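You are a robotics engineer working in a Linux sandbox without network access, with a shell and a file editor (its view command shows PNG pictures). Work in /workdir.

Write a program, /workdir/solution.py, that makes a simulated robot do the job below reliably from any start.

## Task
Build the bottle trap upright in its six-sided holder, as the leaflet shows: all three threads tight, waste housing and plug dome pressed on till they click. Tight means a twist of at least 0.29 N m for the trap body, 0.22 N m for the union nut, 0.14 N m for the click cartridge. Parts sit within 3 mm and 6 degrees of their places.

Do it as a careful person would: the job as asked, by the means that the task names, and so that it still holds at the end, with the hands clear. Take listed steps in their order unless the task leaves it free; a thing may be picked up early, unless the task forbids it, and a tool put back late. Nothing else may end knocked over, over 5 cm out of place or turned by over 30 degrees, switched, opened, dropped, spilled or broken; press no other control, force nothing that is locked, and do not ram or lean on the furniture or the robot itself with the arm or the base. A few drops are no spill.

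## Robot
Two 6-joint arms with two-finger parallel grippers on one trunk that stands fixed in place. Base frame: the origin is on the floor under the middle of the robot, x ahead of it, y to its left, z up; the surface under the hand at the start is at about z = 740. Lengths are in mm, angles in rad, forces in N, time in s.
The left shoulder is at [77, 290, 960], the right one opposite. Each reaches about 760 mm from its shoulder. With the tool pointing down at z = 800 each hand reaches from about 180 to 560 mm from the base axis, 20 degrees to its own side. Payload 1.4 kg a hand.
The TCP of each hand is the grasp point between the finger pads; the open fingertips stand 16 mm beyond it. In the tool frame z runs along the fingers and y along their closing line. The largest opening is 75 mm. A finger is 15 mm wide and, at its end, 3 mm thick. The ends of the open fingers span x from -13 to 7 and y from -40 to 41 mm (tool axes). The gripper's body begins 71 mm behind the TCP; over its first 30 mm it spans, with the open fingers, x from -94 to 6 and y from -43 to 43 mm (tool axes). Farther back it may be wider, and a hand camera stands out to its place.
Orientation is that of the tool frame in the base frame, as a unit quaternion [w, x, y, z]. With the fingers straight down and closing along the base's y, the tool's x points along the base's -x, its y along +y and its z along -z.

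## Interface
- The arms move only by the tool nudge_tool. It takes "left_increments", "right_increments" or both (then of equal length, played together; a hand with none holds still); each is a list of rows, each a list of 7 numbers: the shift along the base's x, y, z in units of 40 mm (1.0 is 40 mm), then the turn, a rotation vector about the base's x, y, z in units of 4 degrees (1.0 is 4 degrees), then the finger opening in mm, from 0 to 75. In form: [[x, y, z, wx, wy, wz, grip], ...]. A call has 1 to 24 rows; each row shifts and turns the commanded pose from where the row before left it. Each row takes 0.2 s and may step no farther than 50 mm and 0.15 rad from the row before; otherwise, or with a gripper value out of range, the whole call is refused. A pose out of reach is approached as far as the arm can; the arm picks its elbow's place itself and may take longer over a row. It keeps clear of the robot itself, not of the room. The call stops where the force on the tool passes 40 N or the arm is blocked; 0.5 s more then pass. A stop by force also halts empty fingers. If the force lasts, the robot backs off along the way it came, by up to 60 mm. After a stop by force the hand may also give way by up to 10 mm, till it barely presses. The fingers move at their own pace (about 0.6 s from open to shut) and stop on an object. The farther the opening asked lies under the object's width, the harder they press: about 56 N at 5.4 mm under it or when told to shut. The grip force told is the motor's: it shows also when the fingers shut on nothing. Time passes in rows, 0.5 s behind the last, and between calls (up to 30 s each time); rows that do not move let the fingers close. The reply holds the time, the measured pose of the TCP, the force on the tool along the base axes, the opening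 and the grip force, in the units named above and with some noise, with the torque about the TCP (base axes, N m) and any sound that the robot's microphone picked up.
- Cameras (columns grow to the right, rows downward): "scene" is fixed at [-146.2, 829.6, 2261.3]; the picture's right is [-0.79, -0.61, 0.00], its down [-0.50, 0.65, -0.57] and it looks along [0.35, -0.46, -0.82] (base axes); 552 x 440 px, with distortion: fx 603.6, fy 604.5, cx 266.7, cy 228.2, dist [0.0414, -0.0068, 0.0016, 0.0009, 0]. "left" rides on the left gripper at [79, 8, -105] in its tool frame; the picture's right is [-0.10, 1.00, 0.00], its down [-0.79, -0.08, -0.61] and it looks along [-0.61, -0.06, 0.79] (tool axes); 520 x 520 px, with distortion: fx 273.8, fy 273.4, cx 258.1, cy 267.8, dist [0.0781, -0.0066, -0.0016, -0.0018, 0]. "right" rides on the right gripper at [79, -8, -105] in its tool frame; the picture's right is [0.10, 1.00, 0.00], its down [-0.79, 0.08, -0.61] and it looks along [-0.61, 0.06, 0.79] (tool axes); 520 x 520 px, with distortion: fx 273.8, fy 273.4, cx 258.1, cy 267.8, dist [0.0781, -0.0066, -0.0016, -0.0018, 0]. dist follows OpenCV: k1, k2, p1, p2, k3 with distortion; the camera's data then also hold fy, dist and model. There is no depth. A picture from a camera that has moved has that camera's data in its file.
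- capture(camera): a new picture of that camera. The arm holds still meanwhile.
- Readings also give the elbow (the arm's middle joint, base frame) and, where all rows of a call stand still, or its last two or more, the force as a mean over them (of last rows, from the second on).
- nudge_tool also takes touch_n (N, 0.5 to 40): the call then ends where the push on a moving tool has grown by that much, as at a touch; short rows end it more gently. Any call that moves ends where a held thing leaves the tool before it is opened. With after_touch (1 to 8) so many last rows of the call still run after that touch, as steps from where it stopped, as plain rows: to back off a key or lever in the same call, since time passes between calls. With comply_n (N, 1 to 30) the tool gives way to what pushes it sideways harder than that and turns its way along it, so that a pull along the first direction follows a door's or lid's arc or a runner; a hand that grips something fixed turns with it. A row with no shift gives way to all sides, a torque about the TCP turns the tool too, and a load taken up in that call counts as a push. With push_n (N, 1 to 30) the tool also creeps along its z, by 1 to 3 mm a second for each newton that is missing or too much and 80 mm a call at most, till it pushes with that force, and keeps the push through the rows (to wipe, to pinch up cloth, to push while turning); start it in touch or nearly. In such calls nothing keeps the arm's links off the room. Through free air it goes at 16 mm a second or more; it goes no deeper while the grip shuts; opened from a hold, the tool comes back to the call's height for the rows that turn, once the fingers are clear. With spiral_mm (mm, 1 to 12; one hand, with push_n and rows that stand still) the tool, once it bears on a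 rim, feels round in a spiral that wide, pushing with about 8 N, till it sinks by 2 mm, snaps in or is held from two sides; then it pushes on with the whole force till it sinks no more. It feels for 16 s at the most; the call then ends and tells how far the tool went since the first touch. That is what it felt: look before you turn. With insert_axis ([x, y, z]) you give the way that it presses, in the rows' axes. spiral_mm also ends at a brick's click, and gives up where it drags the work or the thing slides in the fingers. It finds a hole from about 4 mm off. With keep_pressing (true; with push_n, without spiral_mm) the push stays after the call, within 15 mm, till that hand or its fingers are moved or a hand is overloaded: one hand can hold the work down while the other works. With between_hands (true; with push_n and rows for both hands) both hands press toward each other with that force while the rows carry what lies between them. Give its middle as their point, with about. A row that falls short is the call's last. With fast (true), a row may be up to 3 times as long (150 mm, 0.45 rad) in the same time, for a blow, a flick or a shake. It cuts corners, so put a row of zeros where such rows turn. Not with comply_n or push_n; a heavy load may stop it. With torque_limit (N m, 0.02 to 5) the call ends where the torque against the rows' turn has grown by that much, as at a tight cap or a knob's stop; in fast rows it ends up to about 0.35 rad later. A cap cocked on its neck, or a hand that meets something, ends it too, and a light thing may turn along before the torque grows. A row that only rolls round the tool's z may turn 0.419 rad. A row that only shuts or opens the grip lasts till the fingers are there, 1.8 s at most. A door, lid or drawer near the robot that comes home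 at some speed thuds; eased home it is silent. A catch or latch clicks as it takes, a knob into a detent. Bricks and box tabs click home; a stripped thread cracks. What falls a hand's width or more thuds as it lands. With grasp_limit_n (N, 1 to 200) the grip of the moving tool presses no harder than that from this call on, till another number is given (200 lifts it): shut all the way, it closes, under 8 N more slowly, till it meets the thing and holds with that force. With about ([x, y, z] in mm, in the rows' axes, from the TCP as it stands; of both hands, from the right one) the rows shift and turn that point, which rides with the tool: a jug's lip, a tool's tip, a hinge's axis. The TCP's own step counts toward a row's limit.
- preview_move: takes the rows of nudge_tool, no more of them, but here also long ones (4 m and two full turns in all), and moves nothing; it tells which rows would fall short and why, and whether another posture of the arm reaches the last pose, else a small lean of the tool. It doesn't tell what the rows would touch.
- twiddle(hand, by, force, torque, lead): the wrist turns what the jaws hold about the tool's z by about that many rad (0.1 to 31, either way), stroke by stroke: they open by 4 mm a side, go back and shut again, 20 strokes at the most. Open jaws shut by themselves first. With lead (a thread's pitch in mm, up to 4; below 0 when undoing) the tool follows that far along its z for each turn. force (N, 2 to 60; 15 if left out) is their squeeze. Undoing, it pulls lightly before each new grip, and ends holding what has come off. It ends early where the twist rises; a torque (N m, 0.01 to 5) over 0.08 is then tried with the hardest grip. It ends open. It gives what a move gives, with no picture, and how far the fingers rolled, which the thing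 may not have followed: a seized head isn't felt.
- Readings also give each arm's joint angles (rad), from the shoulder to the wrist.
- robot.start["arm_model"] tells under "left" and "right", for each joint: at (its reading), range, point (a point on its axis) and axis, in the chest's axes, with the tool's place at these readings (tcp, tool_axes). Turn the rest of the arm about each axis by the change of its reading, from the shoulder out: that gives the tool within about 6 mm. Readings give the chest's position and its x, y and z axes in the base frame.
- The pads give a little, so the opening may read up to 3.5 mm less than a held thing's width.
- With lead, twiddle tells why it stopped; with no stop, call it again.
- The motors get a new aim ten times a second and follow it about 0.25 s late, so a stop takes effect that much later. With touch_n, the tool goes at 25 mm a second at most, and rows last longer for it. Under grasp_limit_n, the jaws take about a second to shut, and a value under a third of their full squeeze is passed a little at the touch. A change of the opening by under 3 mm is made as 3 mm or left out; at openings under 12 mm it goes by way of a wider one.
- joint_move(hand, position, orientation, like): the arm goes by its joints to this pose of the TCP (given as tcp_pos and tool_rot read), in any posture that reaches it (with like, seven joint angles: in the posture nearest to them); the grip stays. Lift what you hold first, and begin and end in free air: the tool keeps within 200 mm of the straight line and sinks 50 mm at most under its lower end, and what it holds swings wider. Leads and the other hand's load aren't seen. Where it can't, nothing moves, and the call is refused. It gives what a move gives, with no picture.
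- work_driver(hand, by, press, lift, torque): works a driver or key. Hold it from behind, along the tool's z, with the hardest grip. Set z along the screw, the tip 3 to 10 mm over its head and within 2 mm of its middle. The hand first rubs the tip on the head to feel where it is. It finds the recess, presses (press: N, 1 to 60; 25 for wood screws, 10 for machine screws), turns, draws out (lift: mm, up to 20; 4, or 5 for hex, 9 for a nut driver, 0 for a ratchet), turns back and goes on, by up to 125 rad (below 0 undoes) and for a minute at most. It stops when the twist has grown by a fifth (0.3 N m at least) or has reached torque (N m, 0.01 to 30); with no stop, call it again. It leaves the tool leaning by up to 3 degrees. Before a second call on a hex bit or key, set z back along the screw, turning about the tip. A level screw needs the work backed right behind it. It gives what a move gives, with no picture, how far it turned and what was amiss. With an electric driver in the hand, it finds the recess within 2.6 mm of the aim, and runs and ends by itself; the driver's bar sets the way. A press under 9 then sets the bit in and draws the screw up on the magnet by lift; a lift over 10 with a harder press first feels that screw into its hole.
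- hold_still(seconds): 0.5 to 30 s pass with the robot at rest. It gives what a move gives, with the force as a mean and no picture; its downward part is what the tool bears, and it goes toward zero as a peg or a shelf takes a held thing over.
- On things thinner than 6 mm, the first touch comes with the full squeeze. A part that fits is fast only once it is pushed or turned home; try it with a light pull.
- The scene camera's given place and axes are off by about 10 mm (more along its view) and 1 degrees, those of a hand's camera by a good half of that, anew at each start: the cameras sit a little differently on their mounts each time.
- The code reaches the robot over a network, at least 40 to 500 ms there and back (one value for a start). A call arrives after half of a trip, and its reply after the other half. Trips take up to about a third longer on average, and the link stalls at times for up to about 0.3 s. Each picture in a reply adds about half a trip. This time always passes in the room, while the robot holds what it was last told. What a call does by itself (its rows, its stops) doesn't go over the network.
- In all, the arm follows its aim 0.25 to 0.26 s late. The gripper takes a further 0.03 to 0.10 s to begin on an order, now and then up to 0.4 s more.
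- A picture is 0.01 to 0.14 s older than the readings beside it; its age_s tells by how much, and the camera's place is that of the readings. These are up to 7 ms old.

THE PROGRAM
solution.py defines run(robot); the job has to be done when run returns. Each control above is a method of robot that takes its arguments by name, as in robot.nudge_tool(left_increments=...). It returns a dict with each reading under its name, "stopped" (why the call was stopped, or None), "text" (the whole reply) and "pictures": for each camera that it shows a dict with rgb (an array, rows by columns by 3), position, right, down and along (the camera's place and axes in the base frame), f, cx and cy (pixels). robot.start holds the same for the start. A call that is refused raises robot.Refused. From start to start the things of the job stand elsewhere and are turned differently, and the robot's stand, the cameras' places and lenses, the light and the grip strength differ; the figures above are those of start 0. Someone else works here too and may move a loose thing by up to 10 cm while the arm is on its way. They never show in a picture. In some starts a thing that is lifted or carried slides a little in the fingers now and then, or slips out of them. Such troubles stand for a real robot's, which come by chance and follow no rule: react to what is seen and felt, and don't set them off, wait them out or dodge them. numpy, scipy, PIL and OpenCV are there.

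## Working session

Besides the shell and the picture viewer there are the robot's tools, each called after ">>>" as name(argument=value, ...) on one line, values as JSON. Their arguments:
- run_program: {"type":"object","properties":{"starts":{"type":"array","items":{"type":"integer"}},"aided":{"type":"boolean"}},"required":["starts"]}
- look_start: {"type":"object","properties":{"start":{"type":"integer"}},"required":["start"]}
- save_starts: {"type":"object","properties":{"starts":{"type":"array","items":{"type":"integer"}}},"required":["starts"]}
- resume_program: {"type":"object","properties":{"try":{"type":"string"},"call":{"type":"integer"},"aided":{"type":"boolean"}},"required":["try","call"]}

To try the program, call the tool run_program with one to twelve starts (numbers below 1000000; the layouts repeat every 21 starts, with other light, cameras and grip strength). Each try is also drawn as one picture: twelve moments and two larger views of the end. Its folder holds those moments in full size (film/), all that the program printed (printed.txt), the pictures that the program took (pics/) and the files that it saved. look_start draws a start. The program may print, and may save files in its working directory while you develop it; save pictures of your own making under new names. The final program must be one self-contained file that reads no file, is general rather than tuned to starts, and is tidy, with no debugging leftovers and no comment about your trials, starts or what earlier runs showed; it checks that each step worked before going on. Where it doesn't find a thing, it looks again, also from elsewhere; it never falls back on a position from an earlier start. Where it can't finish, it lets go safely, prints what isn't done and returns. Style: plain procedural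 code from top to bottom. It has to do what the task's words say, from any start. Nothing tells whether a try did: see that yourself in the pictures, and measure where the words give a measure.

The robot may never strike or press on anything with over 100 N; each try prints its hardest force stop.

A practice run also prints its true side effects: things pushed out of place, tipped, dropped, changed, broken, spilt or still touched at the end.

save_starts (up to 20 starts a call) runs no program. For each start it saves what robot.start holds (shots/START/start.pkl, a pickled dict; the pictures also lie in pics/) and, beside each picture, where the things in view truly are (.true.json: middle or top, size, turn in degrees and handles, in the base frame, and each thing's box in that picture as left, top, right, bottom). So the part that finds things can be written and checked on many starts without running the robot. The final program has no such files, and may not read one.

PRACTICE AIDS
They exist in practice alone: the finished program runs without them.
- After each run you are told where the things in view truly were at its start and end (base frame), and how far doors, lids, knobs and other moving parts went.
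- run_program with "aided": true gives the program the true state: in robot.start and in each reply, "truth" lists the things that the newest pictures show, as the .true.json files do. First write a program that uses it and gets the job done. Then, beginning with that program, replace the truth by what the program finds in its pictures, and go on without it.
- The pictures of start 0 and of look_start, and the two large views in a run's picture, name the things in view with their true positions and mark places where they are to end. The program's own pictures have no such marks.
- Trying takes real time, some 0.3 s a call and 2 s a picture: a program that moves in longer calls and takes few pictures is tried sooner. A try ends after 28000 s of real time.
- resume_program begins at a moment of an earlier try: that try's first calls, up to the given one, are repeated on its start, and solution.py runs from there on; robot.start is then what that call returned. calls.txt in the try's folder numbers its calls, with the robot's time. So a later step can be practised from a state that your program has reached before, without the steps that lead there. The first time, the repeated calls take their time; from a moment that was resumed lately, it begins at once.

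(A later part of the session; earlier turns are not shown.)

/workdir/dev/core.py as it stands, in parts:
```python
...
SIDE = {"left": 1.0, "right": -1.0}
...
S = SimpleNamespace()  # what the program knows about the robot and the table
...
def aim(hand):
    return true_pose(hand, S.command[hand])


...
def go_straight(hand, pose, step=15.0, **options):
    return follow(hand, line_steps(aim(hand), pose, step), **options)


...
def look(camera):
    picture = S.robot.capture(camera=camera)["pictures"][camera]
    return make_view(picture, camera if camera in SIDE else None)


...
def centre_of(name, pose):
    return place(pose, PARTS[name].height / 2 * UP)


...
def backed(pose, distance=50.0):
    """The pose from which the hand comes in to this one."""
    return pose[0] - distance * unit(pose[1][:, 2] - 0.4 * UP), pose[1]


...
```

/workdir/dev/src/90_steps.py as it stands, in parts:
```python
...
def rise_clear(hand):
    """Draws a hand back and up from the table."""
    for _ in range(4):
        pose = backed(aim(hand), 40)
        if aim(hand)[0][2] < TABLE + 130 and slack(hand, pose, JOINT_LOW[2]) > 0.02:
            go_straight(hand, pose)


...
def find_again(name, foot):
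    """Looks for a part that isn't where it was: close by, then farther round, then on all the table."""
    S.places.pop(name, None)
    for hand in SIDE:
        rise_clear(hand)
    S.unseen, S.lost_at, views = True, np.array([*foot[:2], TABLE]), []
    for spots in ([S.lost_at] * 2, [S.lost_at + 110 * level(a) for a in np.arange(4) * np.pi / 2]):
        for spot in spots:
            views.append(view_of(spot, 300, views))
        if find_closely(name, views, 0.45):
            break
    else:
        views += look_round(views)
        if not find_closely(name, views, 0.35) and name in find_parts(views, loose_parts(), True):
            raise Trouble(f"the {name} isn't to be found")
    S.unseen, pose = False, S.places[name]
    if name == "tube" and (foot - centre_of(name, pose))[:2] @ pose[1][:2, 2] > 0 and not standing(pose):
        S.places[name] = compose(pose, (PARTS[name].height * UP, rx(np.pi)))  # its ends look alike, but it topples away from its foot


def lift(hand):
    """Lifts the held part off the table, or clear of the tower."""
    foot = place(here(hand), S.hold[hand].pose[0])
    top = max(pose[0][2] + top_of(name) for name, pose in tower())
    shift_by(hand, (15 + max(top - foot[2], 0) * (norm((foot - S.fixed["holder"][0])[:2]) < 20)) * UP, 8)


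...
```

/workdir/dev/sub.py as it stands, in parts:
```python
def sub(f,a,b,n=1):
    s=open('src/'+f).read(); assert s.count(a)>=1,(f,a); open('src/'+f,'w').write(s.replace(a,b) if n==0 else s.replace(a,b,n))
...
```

```bash
cd /workdir/dev && grep -n "lost_at" src/*.py && cat src/30_move.py src/75_handle.py
```

```text
src/30_move.py:105:            S.lost_at, S.grip[hand] = place(here(hand), S.hold[hand].pose[0]), 75.0
src/90_steps.py:26:    S.unseen, S.lost_at = False, S.fixed["holder"][0]
src/90_steps.py:56:    S.unseen, S.lost_at, views = True, np.array([*foot[:2], TABLE]), []
src/90_steps.py:57:    for spots in ([S.lost_at] * 2, [S.lost_at + 110 * level(a) for a in np.arange(4) * np.pi / 2]):
src/90_steps.py:148:        S.lost_at = S.places.pop(name)[0]
src/90_steps.py:262:            find_again(lost, S.lost_at)
src/90_steps.py:276:        S.places[name], S.lost_at = fit.pose, S.fixed["holder"][0]
# ---------------------------------------------------------------- keeping clear of things

# Balls (x, y, z, radius) that cover a shut finger and the rest of the hand, in the tool frame.
FINGER_BALLS = np.array([[4.5, 1.5, 13.5, 2], [-3, 1.5, 13.5, 2], [4, 2.3, 6, 2.6], [-10, 2, 6, 2.4], [4, 2.8, -3, 3], [-18, 2.8, -3, 3],
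                         [3, 4, -12, 4], [-11, 4, -12, 4], [-25, 4, -12, 4], [1, 7, -26, 7], [-17, 7, -26, 7], [-36, 7, -26, 7],
                         [-2, 11, -42, 10], [-26, 11, -42, 10], [-46, 10, -30, 10], [-60, 13, -40, 15],
                         [-5, 13, -60, 13], [-36, 13, -60, 13], [-62, 13, -60, 13], [-82, 13, -66, 16]])
HAND_BALLS = np.array([[x, y, -82, 16] for x in (-9, -44, -80) for y in (-30, 0, 30)]
                      + [[-44, 0, -115, 36], [-44, 0, -160, 38], [-44, 0, -200, 40], [-80, 0, -102, 15]]
                      + [[10, 0, -124, 10], [35, 0, -122, 10], [60, 0, -120, 10]])


def hand_balls(hand, gap, spare=0.0):
    """Balls that cover a hand, with some room to spare round all but the fingers."""
    cameras = [[*(lens - 14 * axes[:, 2]), 17] for lens, axes in (mount(hand), mount(hand, S.errors[hand]))]
    fingers = [(FINGER_BALLS + [0, gap / 2, 0, 0]) * [1, side, 1, 1] for side in (1, -1)]
    return np.vstack(fingers + [np.vstack([HAND_BALLS, cameras]) + [0, 0, 0, spare]])


def arm_balls(hand, pose, balls):
    """Balls that ride with the tool, put into the base frame, and those of the forearm and of the motor that stands out from the wrist."""
    _, elbow, forearm, wrist = links(hand, inverse(hand, pose, loose=True))[0]
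    outward = unit(np.cross(np.cross(UP, wrist - shoulder(hand)), forearm - wrist))
    own = [[*at, 40] for at in np.linspace(elbow, forearm, 5)] + [[*(wrist + 63 * outward), 44]]
    return np.vstack([np.c_[place(pose, balls[:, :3]), balls[:, 3]], own])


def surroundings(blocks, table=True):
    """A function that tells how near some balls come to the table or to blocks (pose, half size, rounded or not)."""
    middles, axes = np.array([b[0][0] for b in blocks], float), np.array([b[0][1] for b in blocks])
    halves, rounded = np.array([b[1] for b in blocks], float), np.array([b[2] for b in blocks])

    def nearest(balls):
        out = np.abs((balls[:, :3] - middles[:, None]) @ axes)
        out[rounded, :, 0], out[rounded, :, 1] = norm(out[rounded, :, :2]), 0
        out -= halves[:, None]
        distance = (norm(np.maximum(out, 0)) + np.minimum(out.max(-1), 0)).min(0)
        return ((np.minimum(distance, balls[:, 2] - TABLE) if table else distance) - balls[:, 3]).min()
    return nearest


def apart(balls, others):
    return (cdist(balls[:, :3], others[:, :3]) - others[:, 3] - balls[:, 3:]).min()


def room_for(hand):
    """A function that tells how near the arm, with what it holds, comes to anything at a pose of its tool."""
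    other = OTHER[hand]
    its_balls = arm_balls(other, aim(other), hand_balls(other, S.grip[other]))
    own = hand_balls(hand, S.gap[hand])
    if hand in S.hold:
        own = np.vstack([own, part_balls(S.hold[hand].name, S.hold[hand].pose)])
    nearest = surroundings(obstacles())

    def room(pose):
        balls = arm_balls(hand, pose, own)
        return min(nearest(balls), apart(balls, its_balls) - 15)
    return room


# ---------------------------------------------------------------- moving

def read_pose(reply, hand):
    w, x, y, z = reply[hand + "_tool_rot"]
    return np.array(reply[hand + "_tcp_pos"], float), Rotation.from_quat([x, y, z, w]).as_matrix()


def with_backlash(hand, read):
    """A read pose, turned by what the first joint's link trails its motor."""
    R = rz(S.trail[hand])
    return shoulder(hand) + R @ (read[0] - shoulder(hand)), R @ read[1]


def note(reply):
    S.reply = reply
    for hand in SIDE:
        read = read_pose(reply, hand)
        motor = bearing(place(read, -WRIST_TO_TCP) - shoulder(hand))
        S.trail[hand] = np.clip(S.trail[hand] + S.motor.get(hand, motor) - motor, -BACKLASH, BACKLASH)
        S.motor[hand], S.read[hand], S.gap[hand] = motor, with_backlash(hand, read), reply[hand + "_finger_gap"]
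    return reply


def here(hand):
    return true_pose(hand, S.read[hand])


def aim(hand):
    return true_pose(hand, S.command[hand])


def send(hand, path, make_room=True, **options):
    """Plays a path of motor poses with the grip that is set; gives the last reply. An idle hand that bars the way is parked."""
    for first in range(0, len(path), 24):
        rows = []
        for pose in path[first:first + 24]:
            before = S.command[hand]
            rows.append([*((pose[0] - before[0]) / 40), *(turn_vector(pose[1] @ before[1].T) / (4 * DEG)), S.grip[hand]])
            S.command[hand] = pose
        reply = note(S.robot.nudge_tool(**{hand + "_increments": np.array(rows).tolist()}, **options))
        ended = reply["stopped"] or "out of reach" in reply["text"]
        if ended:
            S.command[hand] = S.read[hand]
        if hand in S.hold and (S.gap[hand] < 0.3 * S.hold[hand].width or "left the tool" in reply["text"]):
            S.lost_at, S.grip[hand] = place(here(hand), S.hold[hand].pose[0]), 75.0
            raise Trouble(f"the {S.hold.pop(hand).name} slipped out of the fingers")
        if "other arm" in reply["text"] and make_room and S.grip[OTHER[hand]]:
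            park(OTHER[hand], False)
            rest = path[np.argmin([norm(pose[0] - S.read[hand][0]) + 100 * norm(turn_vector(pose[1] @ S.read[hand][1].T)) for pose in path]):]
            return send(hand, line_steps(S.command[hand], rest[0], 5) + rest[1:], False, **options)
        if ended:
            break
    return reply


def joint_steps(hand, start, goal, step=35.0):
    """Motor angles along the way from one posture to another, a row apart."""
    probe = [forward(hand, start + (goal - start) * u) for u in np.linspace(0, 1, 7)]
    length = 6 * max(max(norm(b[0] - a[0]) / step, norm(turn_vector(b[1] @ a[1].T)) / 0.125)
                     for a, b in zip(probe, probe[1:]))
    return np.linspace(start, goal, int(length) + 2)[1:]


def line_steps(start, goal, step):
    """Poses along the straight way from one pose to another."""
    shift, turning = goal[0] - start[0], turn_vector(goal[1] @ start[1].T)
    rows = int(max(norm(shift) / step, norm(turning) / 0.1)) + 1
    return [(start[0] + shift * k / rows, turn(turning * k / rows) @ start[1]) for k in range(1, rows + 1)]


def follow(hand, poses, **options):
    return send(hand, [forward(hand, motor_joints(hand, pose)) for pose in poses], **options)


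def go_straight(hand, pose, step=15.0, **options):
    return follow(hand, line_steps(aim(hand), pose, step), **options)


def shift_by(hand, shift, step=15.0, **options):
    at, R = aim(hand)
    return go_straight(hand, (at + shift, R), step, **options)


def set_grip(hand, opening, **options):
    S.grip[hand] = float(np.clip(opening, 0, 75))
    return send(hand, [S.command[hand]], **options)


def find_way(hand, start, goal):
    """Postures that lead from one to another clear of everything, or None. Trees of ways grow from both ends till they meet."""
    room_at = room_for(hand)

    def room(q):
        return room_at(real_pose(hand, q, S.errors[hand]))

    def free(a, b):
        return all(room(q) + 2 > min(25, *(there + 0.3 * norm(forward(hand, q)[0] - at) for there, at in ends))
                   for q in joint_steps(hand, a, b, 20)[::-1])

    def nearest(ways, q):
        return min(ways, key=lambda way: norm((way[-1] - q) * [2, 2, 1.5, 1, 1, 0.7]))

    def cut_short(way):
        ahead = next(k for k in range(len(way) - 1, 0, -1) if k == 1 or free(way[0], way[k]))
        return [way[ahead]] + (cut_short(way[ahead:]) if ahead < len(way) - 1 else [])

    ends = [(room(q), forward(hand, q)[0]) for q in (start, goal)]
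    if ends[1][0] < 0:
        return None
    if free(start, goal):
        return [goal]
    random, trees = np.random.default_rng(len(S.tried)), ([[start]], [[goal]])
    for k in range(900):
        spread = random.uniform(0.1, 0.4 + k / 400)
        toward = start + random.random() * (goal - start) + spread * (0.6 * random.normal(size=6) + [0, -0.8, 0, 0, 0, 0])
        way = nearest(trees[k % 2], toward)
        stop = np.clip(way[-1] + (toward - way[-1]) * random.uniform(0.2, 1), JOINT_LOW + 0.1, JOINT_HIGH - 0.1)
        if free(way[-1], stop):
            trees[k % 2].append(way + [stop])
            first, last = nearest(trees[0], stop), nearest(trees[1], stop)
            if free(first[-1], last[-1]):
                return cut_short(first + last[::-1])
    return None


def travel(hand, pose, make_room=True):
    """Takes the hand to a pose by a way that is clear; the other hand makes room if it has to."""
    if S.grip[hand] and abs(S.grip[hand] - S.gap[hand]) > 5:
        set_grip(hand, S.grip[hand])
    for _ in range(3):
        q = inverse(hand, S.command[hand], loose=True)
        way = find_way(hand, q, motor_joints(hand, pose))
        if way is None and make_room:
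            park(OTHER[hand], False)
            way = find_way(hand, q, motor_joints(hand, pose))
        if way is None:
            raise Trouble(f"no clear way for the {hand} hand")
        path = [forward(hand, step) for a, b in zip([q, *way], way) for step in joint_steps(hand, a, b)]
        if send(hand, path, make_room)["stopped"]:
            break
        miss = norm(here(hand)[0] - pose[0])
        if miss > 4.5:
            S.command[hand] = S.read[hand]
        if miss < 30:
            return go_straight(hand, pose) if miss > 4.5 else S.reply
    raise Trouble(f"the {hand} hand was stopped on its way")


def park(hand, make_room=True):
    pose = np.array([215, 470 * SIDE[hand], 1010.0]), tool(0.8 * SIDE[hand], 0.3)
    if S.watcher == hand:
        S.watcher = None
    if norm(aim(hand)[0] - pose[0]) > 25:
        travel(hand, pose, make_room)
# ---------------------------------------------------------------- taking and bringing parts

# Parts that may stand askew in the tower: a height on the part, how far that point strays, and by how many degrees the part leans.
PLAY_IN_TOWER = {"tube": (25, 0.8, 1.1), "cartridge": (58, 2.5, 2)}


def spread_in(axes, shifts, turns):
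    """The covariance of a pose that may stray by so much along and about some axes."""
    both = np.kron(np.eye(2), axes)
    return both @ np.diag(np.r_[shifts, np.array(turns) * DEG] ** 2) @ both.T


def steer(hand, goal, step=5.0):
    """Goes straight to a pose, allowing for how far the tool now trails its command."""
    (at, R), command = here(hand), aim(hand)
    return go_straight(hand, (command[0] + goal[0] - at, goal[1] @ R.T @ command[1]), step)


def settle(hand, goal, within=(0.5, 0.5, 0.8), tries=6):
    """Corrects the command till the readings say that the tool is at the goal."""
    for _ in range(tries):
        (at, R), command = here(hand), aim(hand)
        if norm((goal[0] - at) / within) < 1 or norm(command[0] - at) > 6:
            break
        if follow(hand, [(command[0] + 0.6 * (goal[0] - at), turn(0.4 * turn_vector(goal[1] @ R.T)) @ command[1])])["stopped"]:
            break


def see_resting(view, name, pose, within):
    """Finds a part on the table near a pose."""
    plumb = abs(pose[1][2, 2]) > 0.995
    turns = [0.3, 0.3, 8 if name in ("cup", "body") else 0.01] if plumb else [3, 3, 8]
    angles = (0, -20, 20, -10, 10, 30) if within > 4 and (name in ("cup", "body") or not plumb) else (0,)
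    anchor = PARTS[name].height / 2
    guesses = [(centre_of(name, pose), rz(a * DEG) @ pose[1]) for a in angles]
    fit = locate([view], part_outline(name, anchor=anchor), guesses, spread_in(np.eye(3), [within / 2, within / 2, 2], turns))
    fit.pose = place(fit.pose, -anchor * UP), fit.pose[1]
    return fit


def slid_guesses(pose, tool_pose, angles):
    """A held part's pose when it has swung between the finger pads by each of some angles."""
    pivot = place(tool_pose, PAD)
    return [(pivot + R @ (pose[0] - pivot), R @ pose[1]) for R in (turn(a * DEG * tool_pose[1][:, 1]) for a in angles)]


def see_held(view, name):
    """Finds a part between the fingers: where it should be, unless it clearly has slid."""
    pose, outline = compose(view.tool, S.hold[view.hand].pose), part_outline(name)
    loose = 3 if by_wall(name) else 0.3
    kept = locate([view], outline, [pose], spread_in(view.tool[1], [1, loose / 3, 1], [loose / 2] * 3))
    slid = locate([view], outline, slid_guesses(pose, view.tool, (0, -7, 7)), spread_in(view.tool[1], [5, loose, 5], [loose, 5, loose]))
    return slid if slid.support > kept.support + 0.08 else kept


def top_of(name):
    return PARTS[name].height if name in PARTS else HOLDER_TOP


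def tower():
    return [("holder", S.fixed["holder"])] + [(name, S.places[name]) for name in S.built]


def screens(name, others):
    """The parts at the tower that may hide some of the named one."""
    return [entry for entry in dict(tower() + list(others)).items() if entry[0] not in (name, "holder")]


def register(view, others):
    """Corrects a picture's camera by where it shows the tower, past other parts; gives the correction."""
    firm = [entry for entry in tower() if entry[0] not in ("tube", "washer", "cartridge", *dict(others))]
    top = place(firm[-1][1], top_of(firm[-1][0]) * UP)

    def outline(eye):
        curves = []
        for name, at in firm[-4:]:
            points, tangents = part_outline(name, screens(name, others), at, spacing=4)(place(invert(at), eye + top))
            curves.append((place(at, points) - top, tangents @ at[1].T))
        return [np.vstack(c) for c in zip(*curves)]

    fit = locate([view], outline, [(top, np.eye(3))], spread_in(np.eye(3), [3] * 3, [0.4] * 3))
    if fit.support < 0.5:
        wide = locate([view], outline, [(top, np.eye(3))], spread_in(np.eye(3), [10, 10, 4], [0.5] * 3))
        fit = wide if wide.support > fit.support + 0.07 else fit
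    view.registered = fit.support > 0.35 and fit.count > 20
    shift = (top - fit.pose[0]) * view.registered
    view.pose, view.tool = (view.pose[0] + shift, view.pose[1]), (view.tool[0] + shift, view.tool[1])
    return shift


def see_in_tower(views, name, guesses, anchor, others, spread):
    """Finds a part at the tower; the spread is that of the point at the height anchor on its axis."""
    outline = part_outline(name, screens(name, others), guesses[0], anchor)
    fit = locate(views, outline, [(place(pose, anchor * UP), pose[1]) for pose in guesses], spread)
    fit.point, fit.pose = fit.pose[0], (place(fit.pose, -anchor * UP), fit.pose[1])
    return fit


def upright_spread(name, shift, lean):
    return spread_in(np.eye(3), [shift] * 3, [lean, lean, 3 if name in ("holder", "cup", "body") else 0.01])


def watch(hand, target, worker):
    """Takes a hand to where its camera sees a target from the side of the other hand, which goes through the worker poses."""
    other = OTHER[hand]
    its_balls = np.vstack([arm_balls(other, pose, hand_balls(other, 75)) for pose in worker])
    its_sight = bearing(target - place(worker[0], mount(other)[0]))
    nearest, balls, choices = surroundings(obstacles()), hand_balls(hand, S.gap[hand]), []
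    for heading in np.arange(0, 360, 10) * DEG:
        for distance, tilt in ((190, 52), (220, 52), (220, 64), (260, 52), (260, 64), (320, 52), (320, 64), (400, 52)):
            pose = viewpoint(hand, target, tool(heading, tilt * DEG), distance, (0, -0.3))
            if slack(hand, pose) > 0.08:
                own = arm_balls(hand, pose, balls)
                sight = np.linspace(place(pose, mount(hand)[0]), target, 12)[:-3]
                if apart(own, its_balls) > 45 and nearest(own) > 20 and apart(np.c_[sight, 0 * sight[:, 0]], its_balls) > 10:
                    unbarred = 0.4 + (nearest(np.c_[sight - np.linspace(0, 30, 9)[:, None] * UP, 0 * sight[:, 0]]) > 3)
                    choices.append((abs(np.sin(heading - its_sight)) * unbarred / distance * min(slack(hand, pose), 0.35) ** 0.5, pose))
    for _, pose in sorted(choices, key=lambda choice: -choice[0])[:3]:
        if find_way(hand, inverse(hand, S.command[hand], True), motor_joints(hand, pose)):
            travel(hand, pose)
            S.watcher = hand
            return
    park(hand)


def look_at_tower(hand, others):
    """Pictures of the tower from a hand and from the other one, if it watches, and how the first had to be corrected."""
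    views = [look(hand)]
    if S.watcher == OTHER[hand]:
        views.append(look(S.watcher))
        hide_hand(views[1], hand, S.fixed["holder"][0])
    shifts = [register(view, others) for view in views]
    return [view for view in views if view.registered or view.hand == hand], shifts[0]


def line_up(name, hand, yaw, hover, within, looks):
    """Steers the held part, by what the cameras show, till it hovers over the one that it goes on.

    Gives the tool's pose at which the part's foot would be level with that one's top, and true over it.
    """
    mate = PARTS[name].mate
    base, carried = dict(tower())[mate], None
    for trial in range(looks):
        pose = compose(here(hand), carried or S.hold[hand].pose)
        views, shift = look_at_tower(hand, [(name, pose)])
        pose = pose if carried else (pose[0] + shift, pose[1])
        anchor, *doubt = PLAY_IN_TOWER[mate] if mate in PLAY_IN_TOWER and not carried else (top_of(mate), 0.8, 0.5)
        lower = see_in_tower(views, mate, [base], anchor, [(name, pose)], upright_spread(mate, *doubt))
        lower.point = place(lower.pose, top_of(mate) * UP)
        if carried:
            upper = see_in_tower(views, name, [pose], 0, [(mate, lower.pose)], upright_spread(name, 1.2, 0.7))
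        else:
            upper = see_in_tower(views, name, slid_guesses(pose, views[0].tool, (0, -5, 5)), 0, [(mate, lower.pose)],
                                 spread_in(views[0].tool[1], [5, 2, 5], [1, 3, 1]))
        if min(lower.support, upper.support) < 0.22:
            raise Trouble(f"the {name} doesn't show over the {mate}")
        if upper.support > 0.5 and views[0].registered:
            S.hold[hand].pose = compose(invert(views[0].tool), upper.pose)
        base, carried = lower.pose, compose(invert(here(hand)), upper.pose)
        R = base[1] @ rz(yaw) if name == "cup" else swing(upper.pose[1][:, 2], base[1][:, 2] if mate == "tube" else UP) @ upper.pose[1]
        goal, axis = compose((lower.point, R), invert(carried)), R[:, 2]
        hover = max(hover, 1.5 - place(invert(carried), FINGER[2:5])[:, 2].min() * by_wall(name))
        miss = (upper.point - lower.point - hover * axis) @ R
        if trial == looks - 1 or trial and norm(miss[:2]) < within and abs(miss[2]) < 0.3 * hover + 0.5:
            break
        above = goal[0] + (hover if trial else max(hover + 2, 9)) * axis, goal[1]
        steer(hand, above)
        settle(hand, above, (within, within, 1.5))
    return goal, axis


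def lower(hand, start, axis, depth, free=0.0):
    """Lowers the tool along an axis, steering it for the first free mm; gives how far it got."""
    done, sag = 0.0, (aim(hand)[0] - here(hand)[0]) @ axis
    top = aim(hand)[0] @ axis + (start[0] - here(hand)[0]) @ axis
    while done < depth + 2.5:
        at, R = aim(hand)
        miss = start[0] - here(hand)[0]
        aside = 0.6 * (miss - (miss @ axis) * axis) * (done <= free)
        done += 5 if free + 6 < done < depth - 8 or done < free - 8 else 2.5
        reply = follow(hand, [(at + aside + (top - done - at @ axis) * axis, R)])
        if (here(hand)[0] - aim(hand)[0]) @ axis + sag > 3.8 or reply[hand + "_contact_force"] @ axis > 15 or reply["stopped"]:
            break
    return (start[0] - here(hand)[0]) @ axis
```

```bash
cd /workdir/dev && grep -n "def begin" -A14 src/*.py && cat sub.py && cat build.sh sm.sh
```

```text
src/60_cal.py:7:def begin(robot):
src/60_cal.py-8-    S.robot, S.read, S.gap, S.fixed, S.places, S.sightings, S.mounts = robot, {}, {}, {}, {}, [], {}
src/60_cal.py-9-    S.built, S.hold, S.watcher, S.unseen = [], {}, None, True
src/60_cal.py-10-    S.motor, S.trail, S.tried, S.leaflet_doubt = {}, {hand: 0.0 for hand in SIDE}, [], np.zeros(3)
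src/60_cal.py-11-    note(robot.start)
src/60_cal.py-12-    S.command = dict(S.read)
src/60_cal.py-13-    S.grip = {hand: 75.0 for hand in SIDE}
src/60_cal.py-14-    S.errors = {hand: ERROR_USUAL.copy() for hand in SIDE}
src/60_cal.py-15-    S.world = np.zeros(len(WORLD_SPREAD))
src/60_cal.py-16-
src/60_cal.py-17-
src/60_cal.py-18-def measure_mount(views):
src/60_cal.py-19-    """Finds how a hand's camera sits on its mount from the fingers' outline in its pictures."""
src/60_cal.py-20-    hand = views[0].hand
src/60_cal.py-21-    lens, points, tangents = mount(hand), [], []
def sub(f,a,b,n=1):
    s=open('src/'+f).read(); assert s.count(a)>=1,(f,a); open('src/'+f,'w').write(s.replace(a,b) if n==0 else s.replace(a,b,n))
def refn(f,name,new):
    """replace a top-level function"""
    import re
    s=open('src/'+f).read(); m=re.search(r'^def %s\(.*?(?=^\S|\Z)'%name,s[:],re.S|re.M)
    i=s.index('def %s('%name); j=i+4
    m=re.search(r'\n\n\n(?=\S)',s[i:]); j=i+m.start() if m else len(s.rstrip('\n'))
    open('src/'+f,'w').write(s[:i]+new.strip('\n')+s[j:])
#!/bin/bash
cd /workdir/dev
python3 - "$@" <<'PY'
import glob,sys
core='\n\n\n'.join(open(f).read().strip('\n') for f in sorted(glob.glob('src/*.py')))+'\n'
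open('core.py','w').write(core)
open('../solution.py','w').write(core+''.join('\n\n'+open(f).read() for f in sys.argv[1:]))
PY
python3 -c "import ast;ast.parse(open('/workdir/solution.py').read())"
#!/bin/bash
# sm.sh RUN : one-line-per-step summary
python3 - "$@" <<'PY'
import sys,re
for run in sys.argv[1:]:
    out=[]
    for l in open(f'/workdir/runs/{run}/log.txt'):
        w=l.split()
        if len(w)<2 or not w[0].isdigit(): continue
        if w[1]=='=====' and w[2]=='build_in': out.append(f'| {w[0]} {w[3].upper()}')
        elif w[1]=='=====' and w[2]=='shift_part': out.append('mv:'+w[3])
        elif w[1]=='taken' and w[2]=='False': out.append(f'miss@{w[0]}')
        elif w[1]=='lowered': out.append('L' if float(w[2])>float(w[4])-3 else f'l{float(w[2]):.0f}')
        elif w[1]=='PRESS': out.append('PR')
        elif w[1]=='SEAT': out.append('s'+w[3][1:])
        elif w[1]=='TROUBLE': out.append(f'TR@{w[0]}')
        elif w[1]=='FIND': out.append(f'FIND@{w[0]}')
        elif w[1]=='screwed': out.append(w[3]+'deg')
        elif w[1]=='pressed': out.append('click' if w[2]=='True' else 'NOCLICK')
        elif w[1]=='!!' and 'snap' not in l:
            t='F!'+w[0] if 'force' in l else 'oa' if 'other arm' in l else 'rb' if "robot's body" in l else '!'+w[0]
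            if t!=out[-1] if out else True: out.append(t)
        elif w[1]=='END': out.append(f'| END {w[0]} {w[3]}')
    print(run,' '.join(out))
PY
```

```bash
cd /workdir/dev && export OMP_NUM_THREADS=1 && cp -r src /tmp/src_067 && python3 - <<'E'
exec(open('sub.py').read())
sub('60_cal.py',"S.built, S.hold, S.watcher, S.unseen = [], {}, None, True","S.built, S.hold, S.last_foot, S.watcher, S.unseen = [], {}, {}, None, True")
sub('90_steps.py',"""    S.places.pop(name, None)
    for hand in SIDE:
        rise_clear(hand)
""","""    S.places.pop(name, None)
    S.last_foot.setdefault(name, foot)
    for hand in SIDE:
        rise_clear(hand)
""")
sub('90_steps.py',"""    if name == "tube" and (foot - centre_of(name, pose))""","""    if name == "tube" and (S.last_foot[name] - centre_of(name, pose))""")
sub('90_steps.py',"""    lift(hand)
    go_straight(hand, backed(aim(hand), 40))
    view = look(hand)""","""    S.last_foot.pop(name, None)
    lift(hand)
    go_straight(hand, backed(aim(hand), 40))
    view = look(hand)""")
E
./build.sh xlog.py && python3 undef.py | grep -v "unused local"; cat xlog.py | head -120
```

```text
unused globals {'run'}
import pickle, time, os, traceback
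SHORT={'trap cup':'cup','cup seal':'seal','trap body':'body','dip tube':'tube','cone washer':'washer','union nut':'nut','waste housing':'housing','basin gasket':'gasket','waste strainer':'strainer','click cartridge':'cartridge','plug dome':'dome'}
TRUTH={}; VERB=[0]; LOG=open('log.txt','w'); DEPTH=[0]; OPEN=[]; NSHOT=[0]
exec(open('/workdir/dev/dbg.py').read())
def log(*a): print('%4d'%getattr(getattr(S,'robot',0),'n',0),' '*DEPTH[0],*a,file=LOG,flush=True)
class Spy:
    def __init__(s,r,n=0): s.r=r; s.start=r.start; s.take(r.start); s.n=n; s.Refused=r.Refused
    def take(s,reply):
        for t in reply.get('truth') or []:
            if t['name'] in SHORT: TRUTH[SHORT[t['name']]]=t
        return reply
    def __getattr__(s,n):
        def call(**k):
            s.n+=1; r=s.take(getattr(s.r,n)(**k))
            if n!='capture' and (r['stopped'] and 'torque' not in str(r['stopped']) or 'heard' in r['text'] or 'reach' in r['text']): log('!!',r['stopped'],extra_text(r)[:200])
            return r
        return call
def extra_text(r): return ' | '.join(l for l in r['text'].split('\n') if not l.startswith(('left_','right_','time','chest','head pan','left joints allow','right joints allow','stops so far')) and l.strip())
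def tr(n):
    if n not in TRUTH: return ''
    t=TRUTH[n]; return 'T[%s %s yaw %s tilt %s z %s]'%(n,t['centre'][:2],t['yaw'],t['tilt'],t['foot_top_z'])
def checkpoint(**more):
    pickle.dump(({k:v for k,v in vars(S).items() if k not in('robot','finds')},TRUTH,more),open('state_%d.pkl'%S.robot.n,'wb'))
def restore(robot,run,n):
    d,T,more=pickle.load(open(f'/workdir/runs/{run}/state_{n}.pkl','rb')); vars(S).update(dict(motor={},trail={h:0. for h in SIDE},tried=[])); vars(S).update(d); TRUTH.update(T); S.robot=Spy(robot,n); return more
def report(tag,hand):
    r=S.reply; log('%-8s'%tag,'at',here(hand)[0].round(1),'lag',(aim(hand)[0]-here(hand)[0]).round(1),'F',r[hand+'_contact_force'],'T',r[hand+'_torque'],'gap',r[hand+'_finger_gap'])
def flush_shots():
    for v,k in OPEN:
        M=[m for m in v.marks if len(m[1])]
        if len(M)>3: M=[max(M,key=lambda m:m[0])]
        if not M: continue
        P=np.vstack([m[1] for m in M]); c=(P.min(0)+P.max(0))/2
        try:
            im=crop_draw(v,c,max(norm(P-c).max()*1.1,35),[m[1] for m in M],size=400)
            cv2.putText(im,'%d %s '%(k,v.hand[0])+' '.join('%.2f'%m[0] for m in M),(3,14),0,.5,(255,255,0),1); cv2.imwrite('s%04d.jpg'%k,im[...,::-1])
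        except Exception: pass
    del OPEN[:-1]
def wrap_fn(name,before=None,after=None,indent=True):
    f=globals()[name]
    def g(*a,**k):
        if before: before(*a,**k)
        DEPTH[0]+=indent
        try: r=f(*a,**k)
        finally: DEPTH[0]-=indent
        if after: after(r,*a,**k)
        return r
    globals()[name]=g
def _looked(v,cam):
    if len(OPEN)>1: flush_shots()
    v.marks=[]; OPEN.append((v,S.robot.n))
wrap_fn('look',after=_looked)
def _located(f,views,outline,*a):
    for view in views:
        if any(view is v for v,_ in OPEN) and not S.unseen: view.marks.append((f.support,trace(view,outline,f.pose)[0]))
wrap_fn('locate',after=_located)
REC=[]
wrap_fn('note',after=lambda r,*a: hasattr(S,'command') and REC.append(('n',S.robot.n,dict(S.read),dict(S.command),{h:(r[h+'_contact_force'],r[h+'_torque']) for h in SIDE})),indent=False)
def _reg(s,view,others):
    REC.append(('r',S.robot.n,view.hand,s,view.marks[-1][0] if view.marks else 0,view.read))
    log('reg',view.hand[0],s.round(1),'%.2f/%d'%(view.marks[-1][0],len(view.marks[-1][1])) if view.marks else ''); view.marks=[]
wrap_fn('register',after=_reg)
wrap_fn('see_in_tower',after=lambda f,views,name,poses,anchor,*a: log('see',name,'%.2f(%.2f)/%d'%(f.support,f.least,f.count),'moved',(f.point-place(poses[0],anchor*UP)).round(1),'at',(f.point-S.fixed['holder'][0]).round(1),'lean',(f.pose[1][:2,2]/DEG).round(1),tr(name)))
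wrap_fn('see_resting',after=lambda f,view,name,pose,within: log('resting',name,within,'%.2f/%d'%(f.support,f.count),(f.pose[0]-pose[0]).round(1),(turn_vector(f.pose[1]@pose[1].T)/DEG).round(1),tr(name)))
wrap_fn('see_held',after=lambda f,view,name: log('held',name,'%.2f/%d'%(f.support,f.count),(compose(invert(view.tool),f.pose)[0]-S.hold[view.hand].pose[0]).round(1),(turn_vector(compose(invert(view.tool),f.pose)[1]@S.hold[view.hand].pose[1].T)/DEG).round(1),'gap',view.gap,tr(name)))
def _stage(tag):
    def f(*a,**k):
        checkpoint(stage=tag,args=a); log('=====',tag,*[x for x in a if isinstance(x,str)],'t%.0f'%S.reply['time'],'cpu%.0f'%time.process_time())
    return f
for _n in ('build_in','put_in','tighten','shift_part','check_seat','flatten_ring'): wrap_fn(_n,before=_stage(_n))
wrap_fn('take',before=lambda n,h,w,*a: log('take',n,h,w[0],(np.array(w[1:])/DEG).round(),'q2 %.2f'%inverse(h,compose(S.places[n],grasp(n,*w)),True)[2]),after=lambda r,n,h,*a: log('taken',r,'gap',S.gap[h]))
wrap_fn('plan_direct',after=lambda r,n,o: log('direct',n,len(o),'%.2f'%r[0]))
wrap_fn('plan_move',after=lambda r,n,*a: log('move',n,'%.2f'%r[0],r[3][0].round() if len(r)>1 else ''))
FITS=[]
wrap_fn('fit_resting',after=lambda f,v,n,*a: FITS.append((f,n)))
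wrap_fn('find_parts',before=lambda *a,**k: FITS.clear(),after=lambda r,v,names,*a,**k: log('found',len(v),'missing',r,' '.join('%s %.2f%s'%(n,max([f.score for f,m in FITS if m==n],default=0),centre_of(n,S.places[n]).round() if n in S.places else '') for n in names)))
wrap_fn('find_again',before=lambda n,near,*a,**k: log('FIND AGAIN',n,near.round(),tr(n)),after=lambda r,n,*a,**k: log('found again',S.places[n][0].round(),S.places[n][1][:,2],tr(n)))
wrap_fn('survey',after=lambda r: log('holder',S.fixed['holder'][0],bearing(S.fixed['holder'][1][:,0])/DEG,'leaflet',S.fixed['leaflet'][0],*[tr(n) for n in PARTS]))
wrap_fn('watch',after=lambda r,h,*a: log('watch',S.watcher,here(h)[0].round()))
wrap_fn('lower',after=lambda r,h,s,ax,d,*a: report('lowered %.1f of %.1f'%(r,d),h))
wrap_fn('press',after=lambda r,h,m: report('pressed %s'%r,h))
wrap_fn('see_seated',after=lambda f,n,*a: log('SEAT',n,'%.2f'%f.support,f.miss.round(1),(f.lean[:2]/DEG).round(1)))
wrap_fn('press_ring',before=lambda n,h,l: log('PRESS RING',n,l.round(2)))
def _trouble(self,*a): Exception.__init__(self,*a); log('TROUBLE',*a)
Trouble.__init__=_trouble
wrap_fn('plan_strokes',after=lambda r,*a: log('strokes',(np.array(r)/DEG).round()))
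wrap_fn('screw',before=lambda *a: VERB.__setitem__(0,1),after=lambda r,n,h: (VERB.__setitem__(0,0),log('screwed',n,round(r/DEG))))
wrap_fn('send',after=lambda r,h,p,*a,**k: VERB[0] and (VERB[0]>1 or len(p)<3 and S.grip[h]==0 and not k or 'torque_limit' in k) and report('send%d'%len(p),h),indent=False)
_run=run
def guarded(f,*a):
    try: f(*a)
    except Exception: log(traceback.format_exc()); print(traceback.format_exc()[-600:])
    finally: flush_shots(); pickle.dump(REC,open('rec.pkl','wb')); log('END t%.0f'%S.reply['time'],'cpu%.0f'%time.process_time(),*[tr(n) for n in S.built])
def run(robot): guarded(_run,Spy(robot))
```

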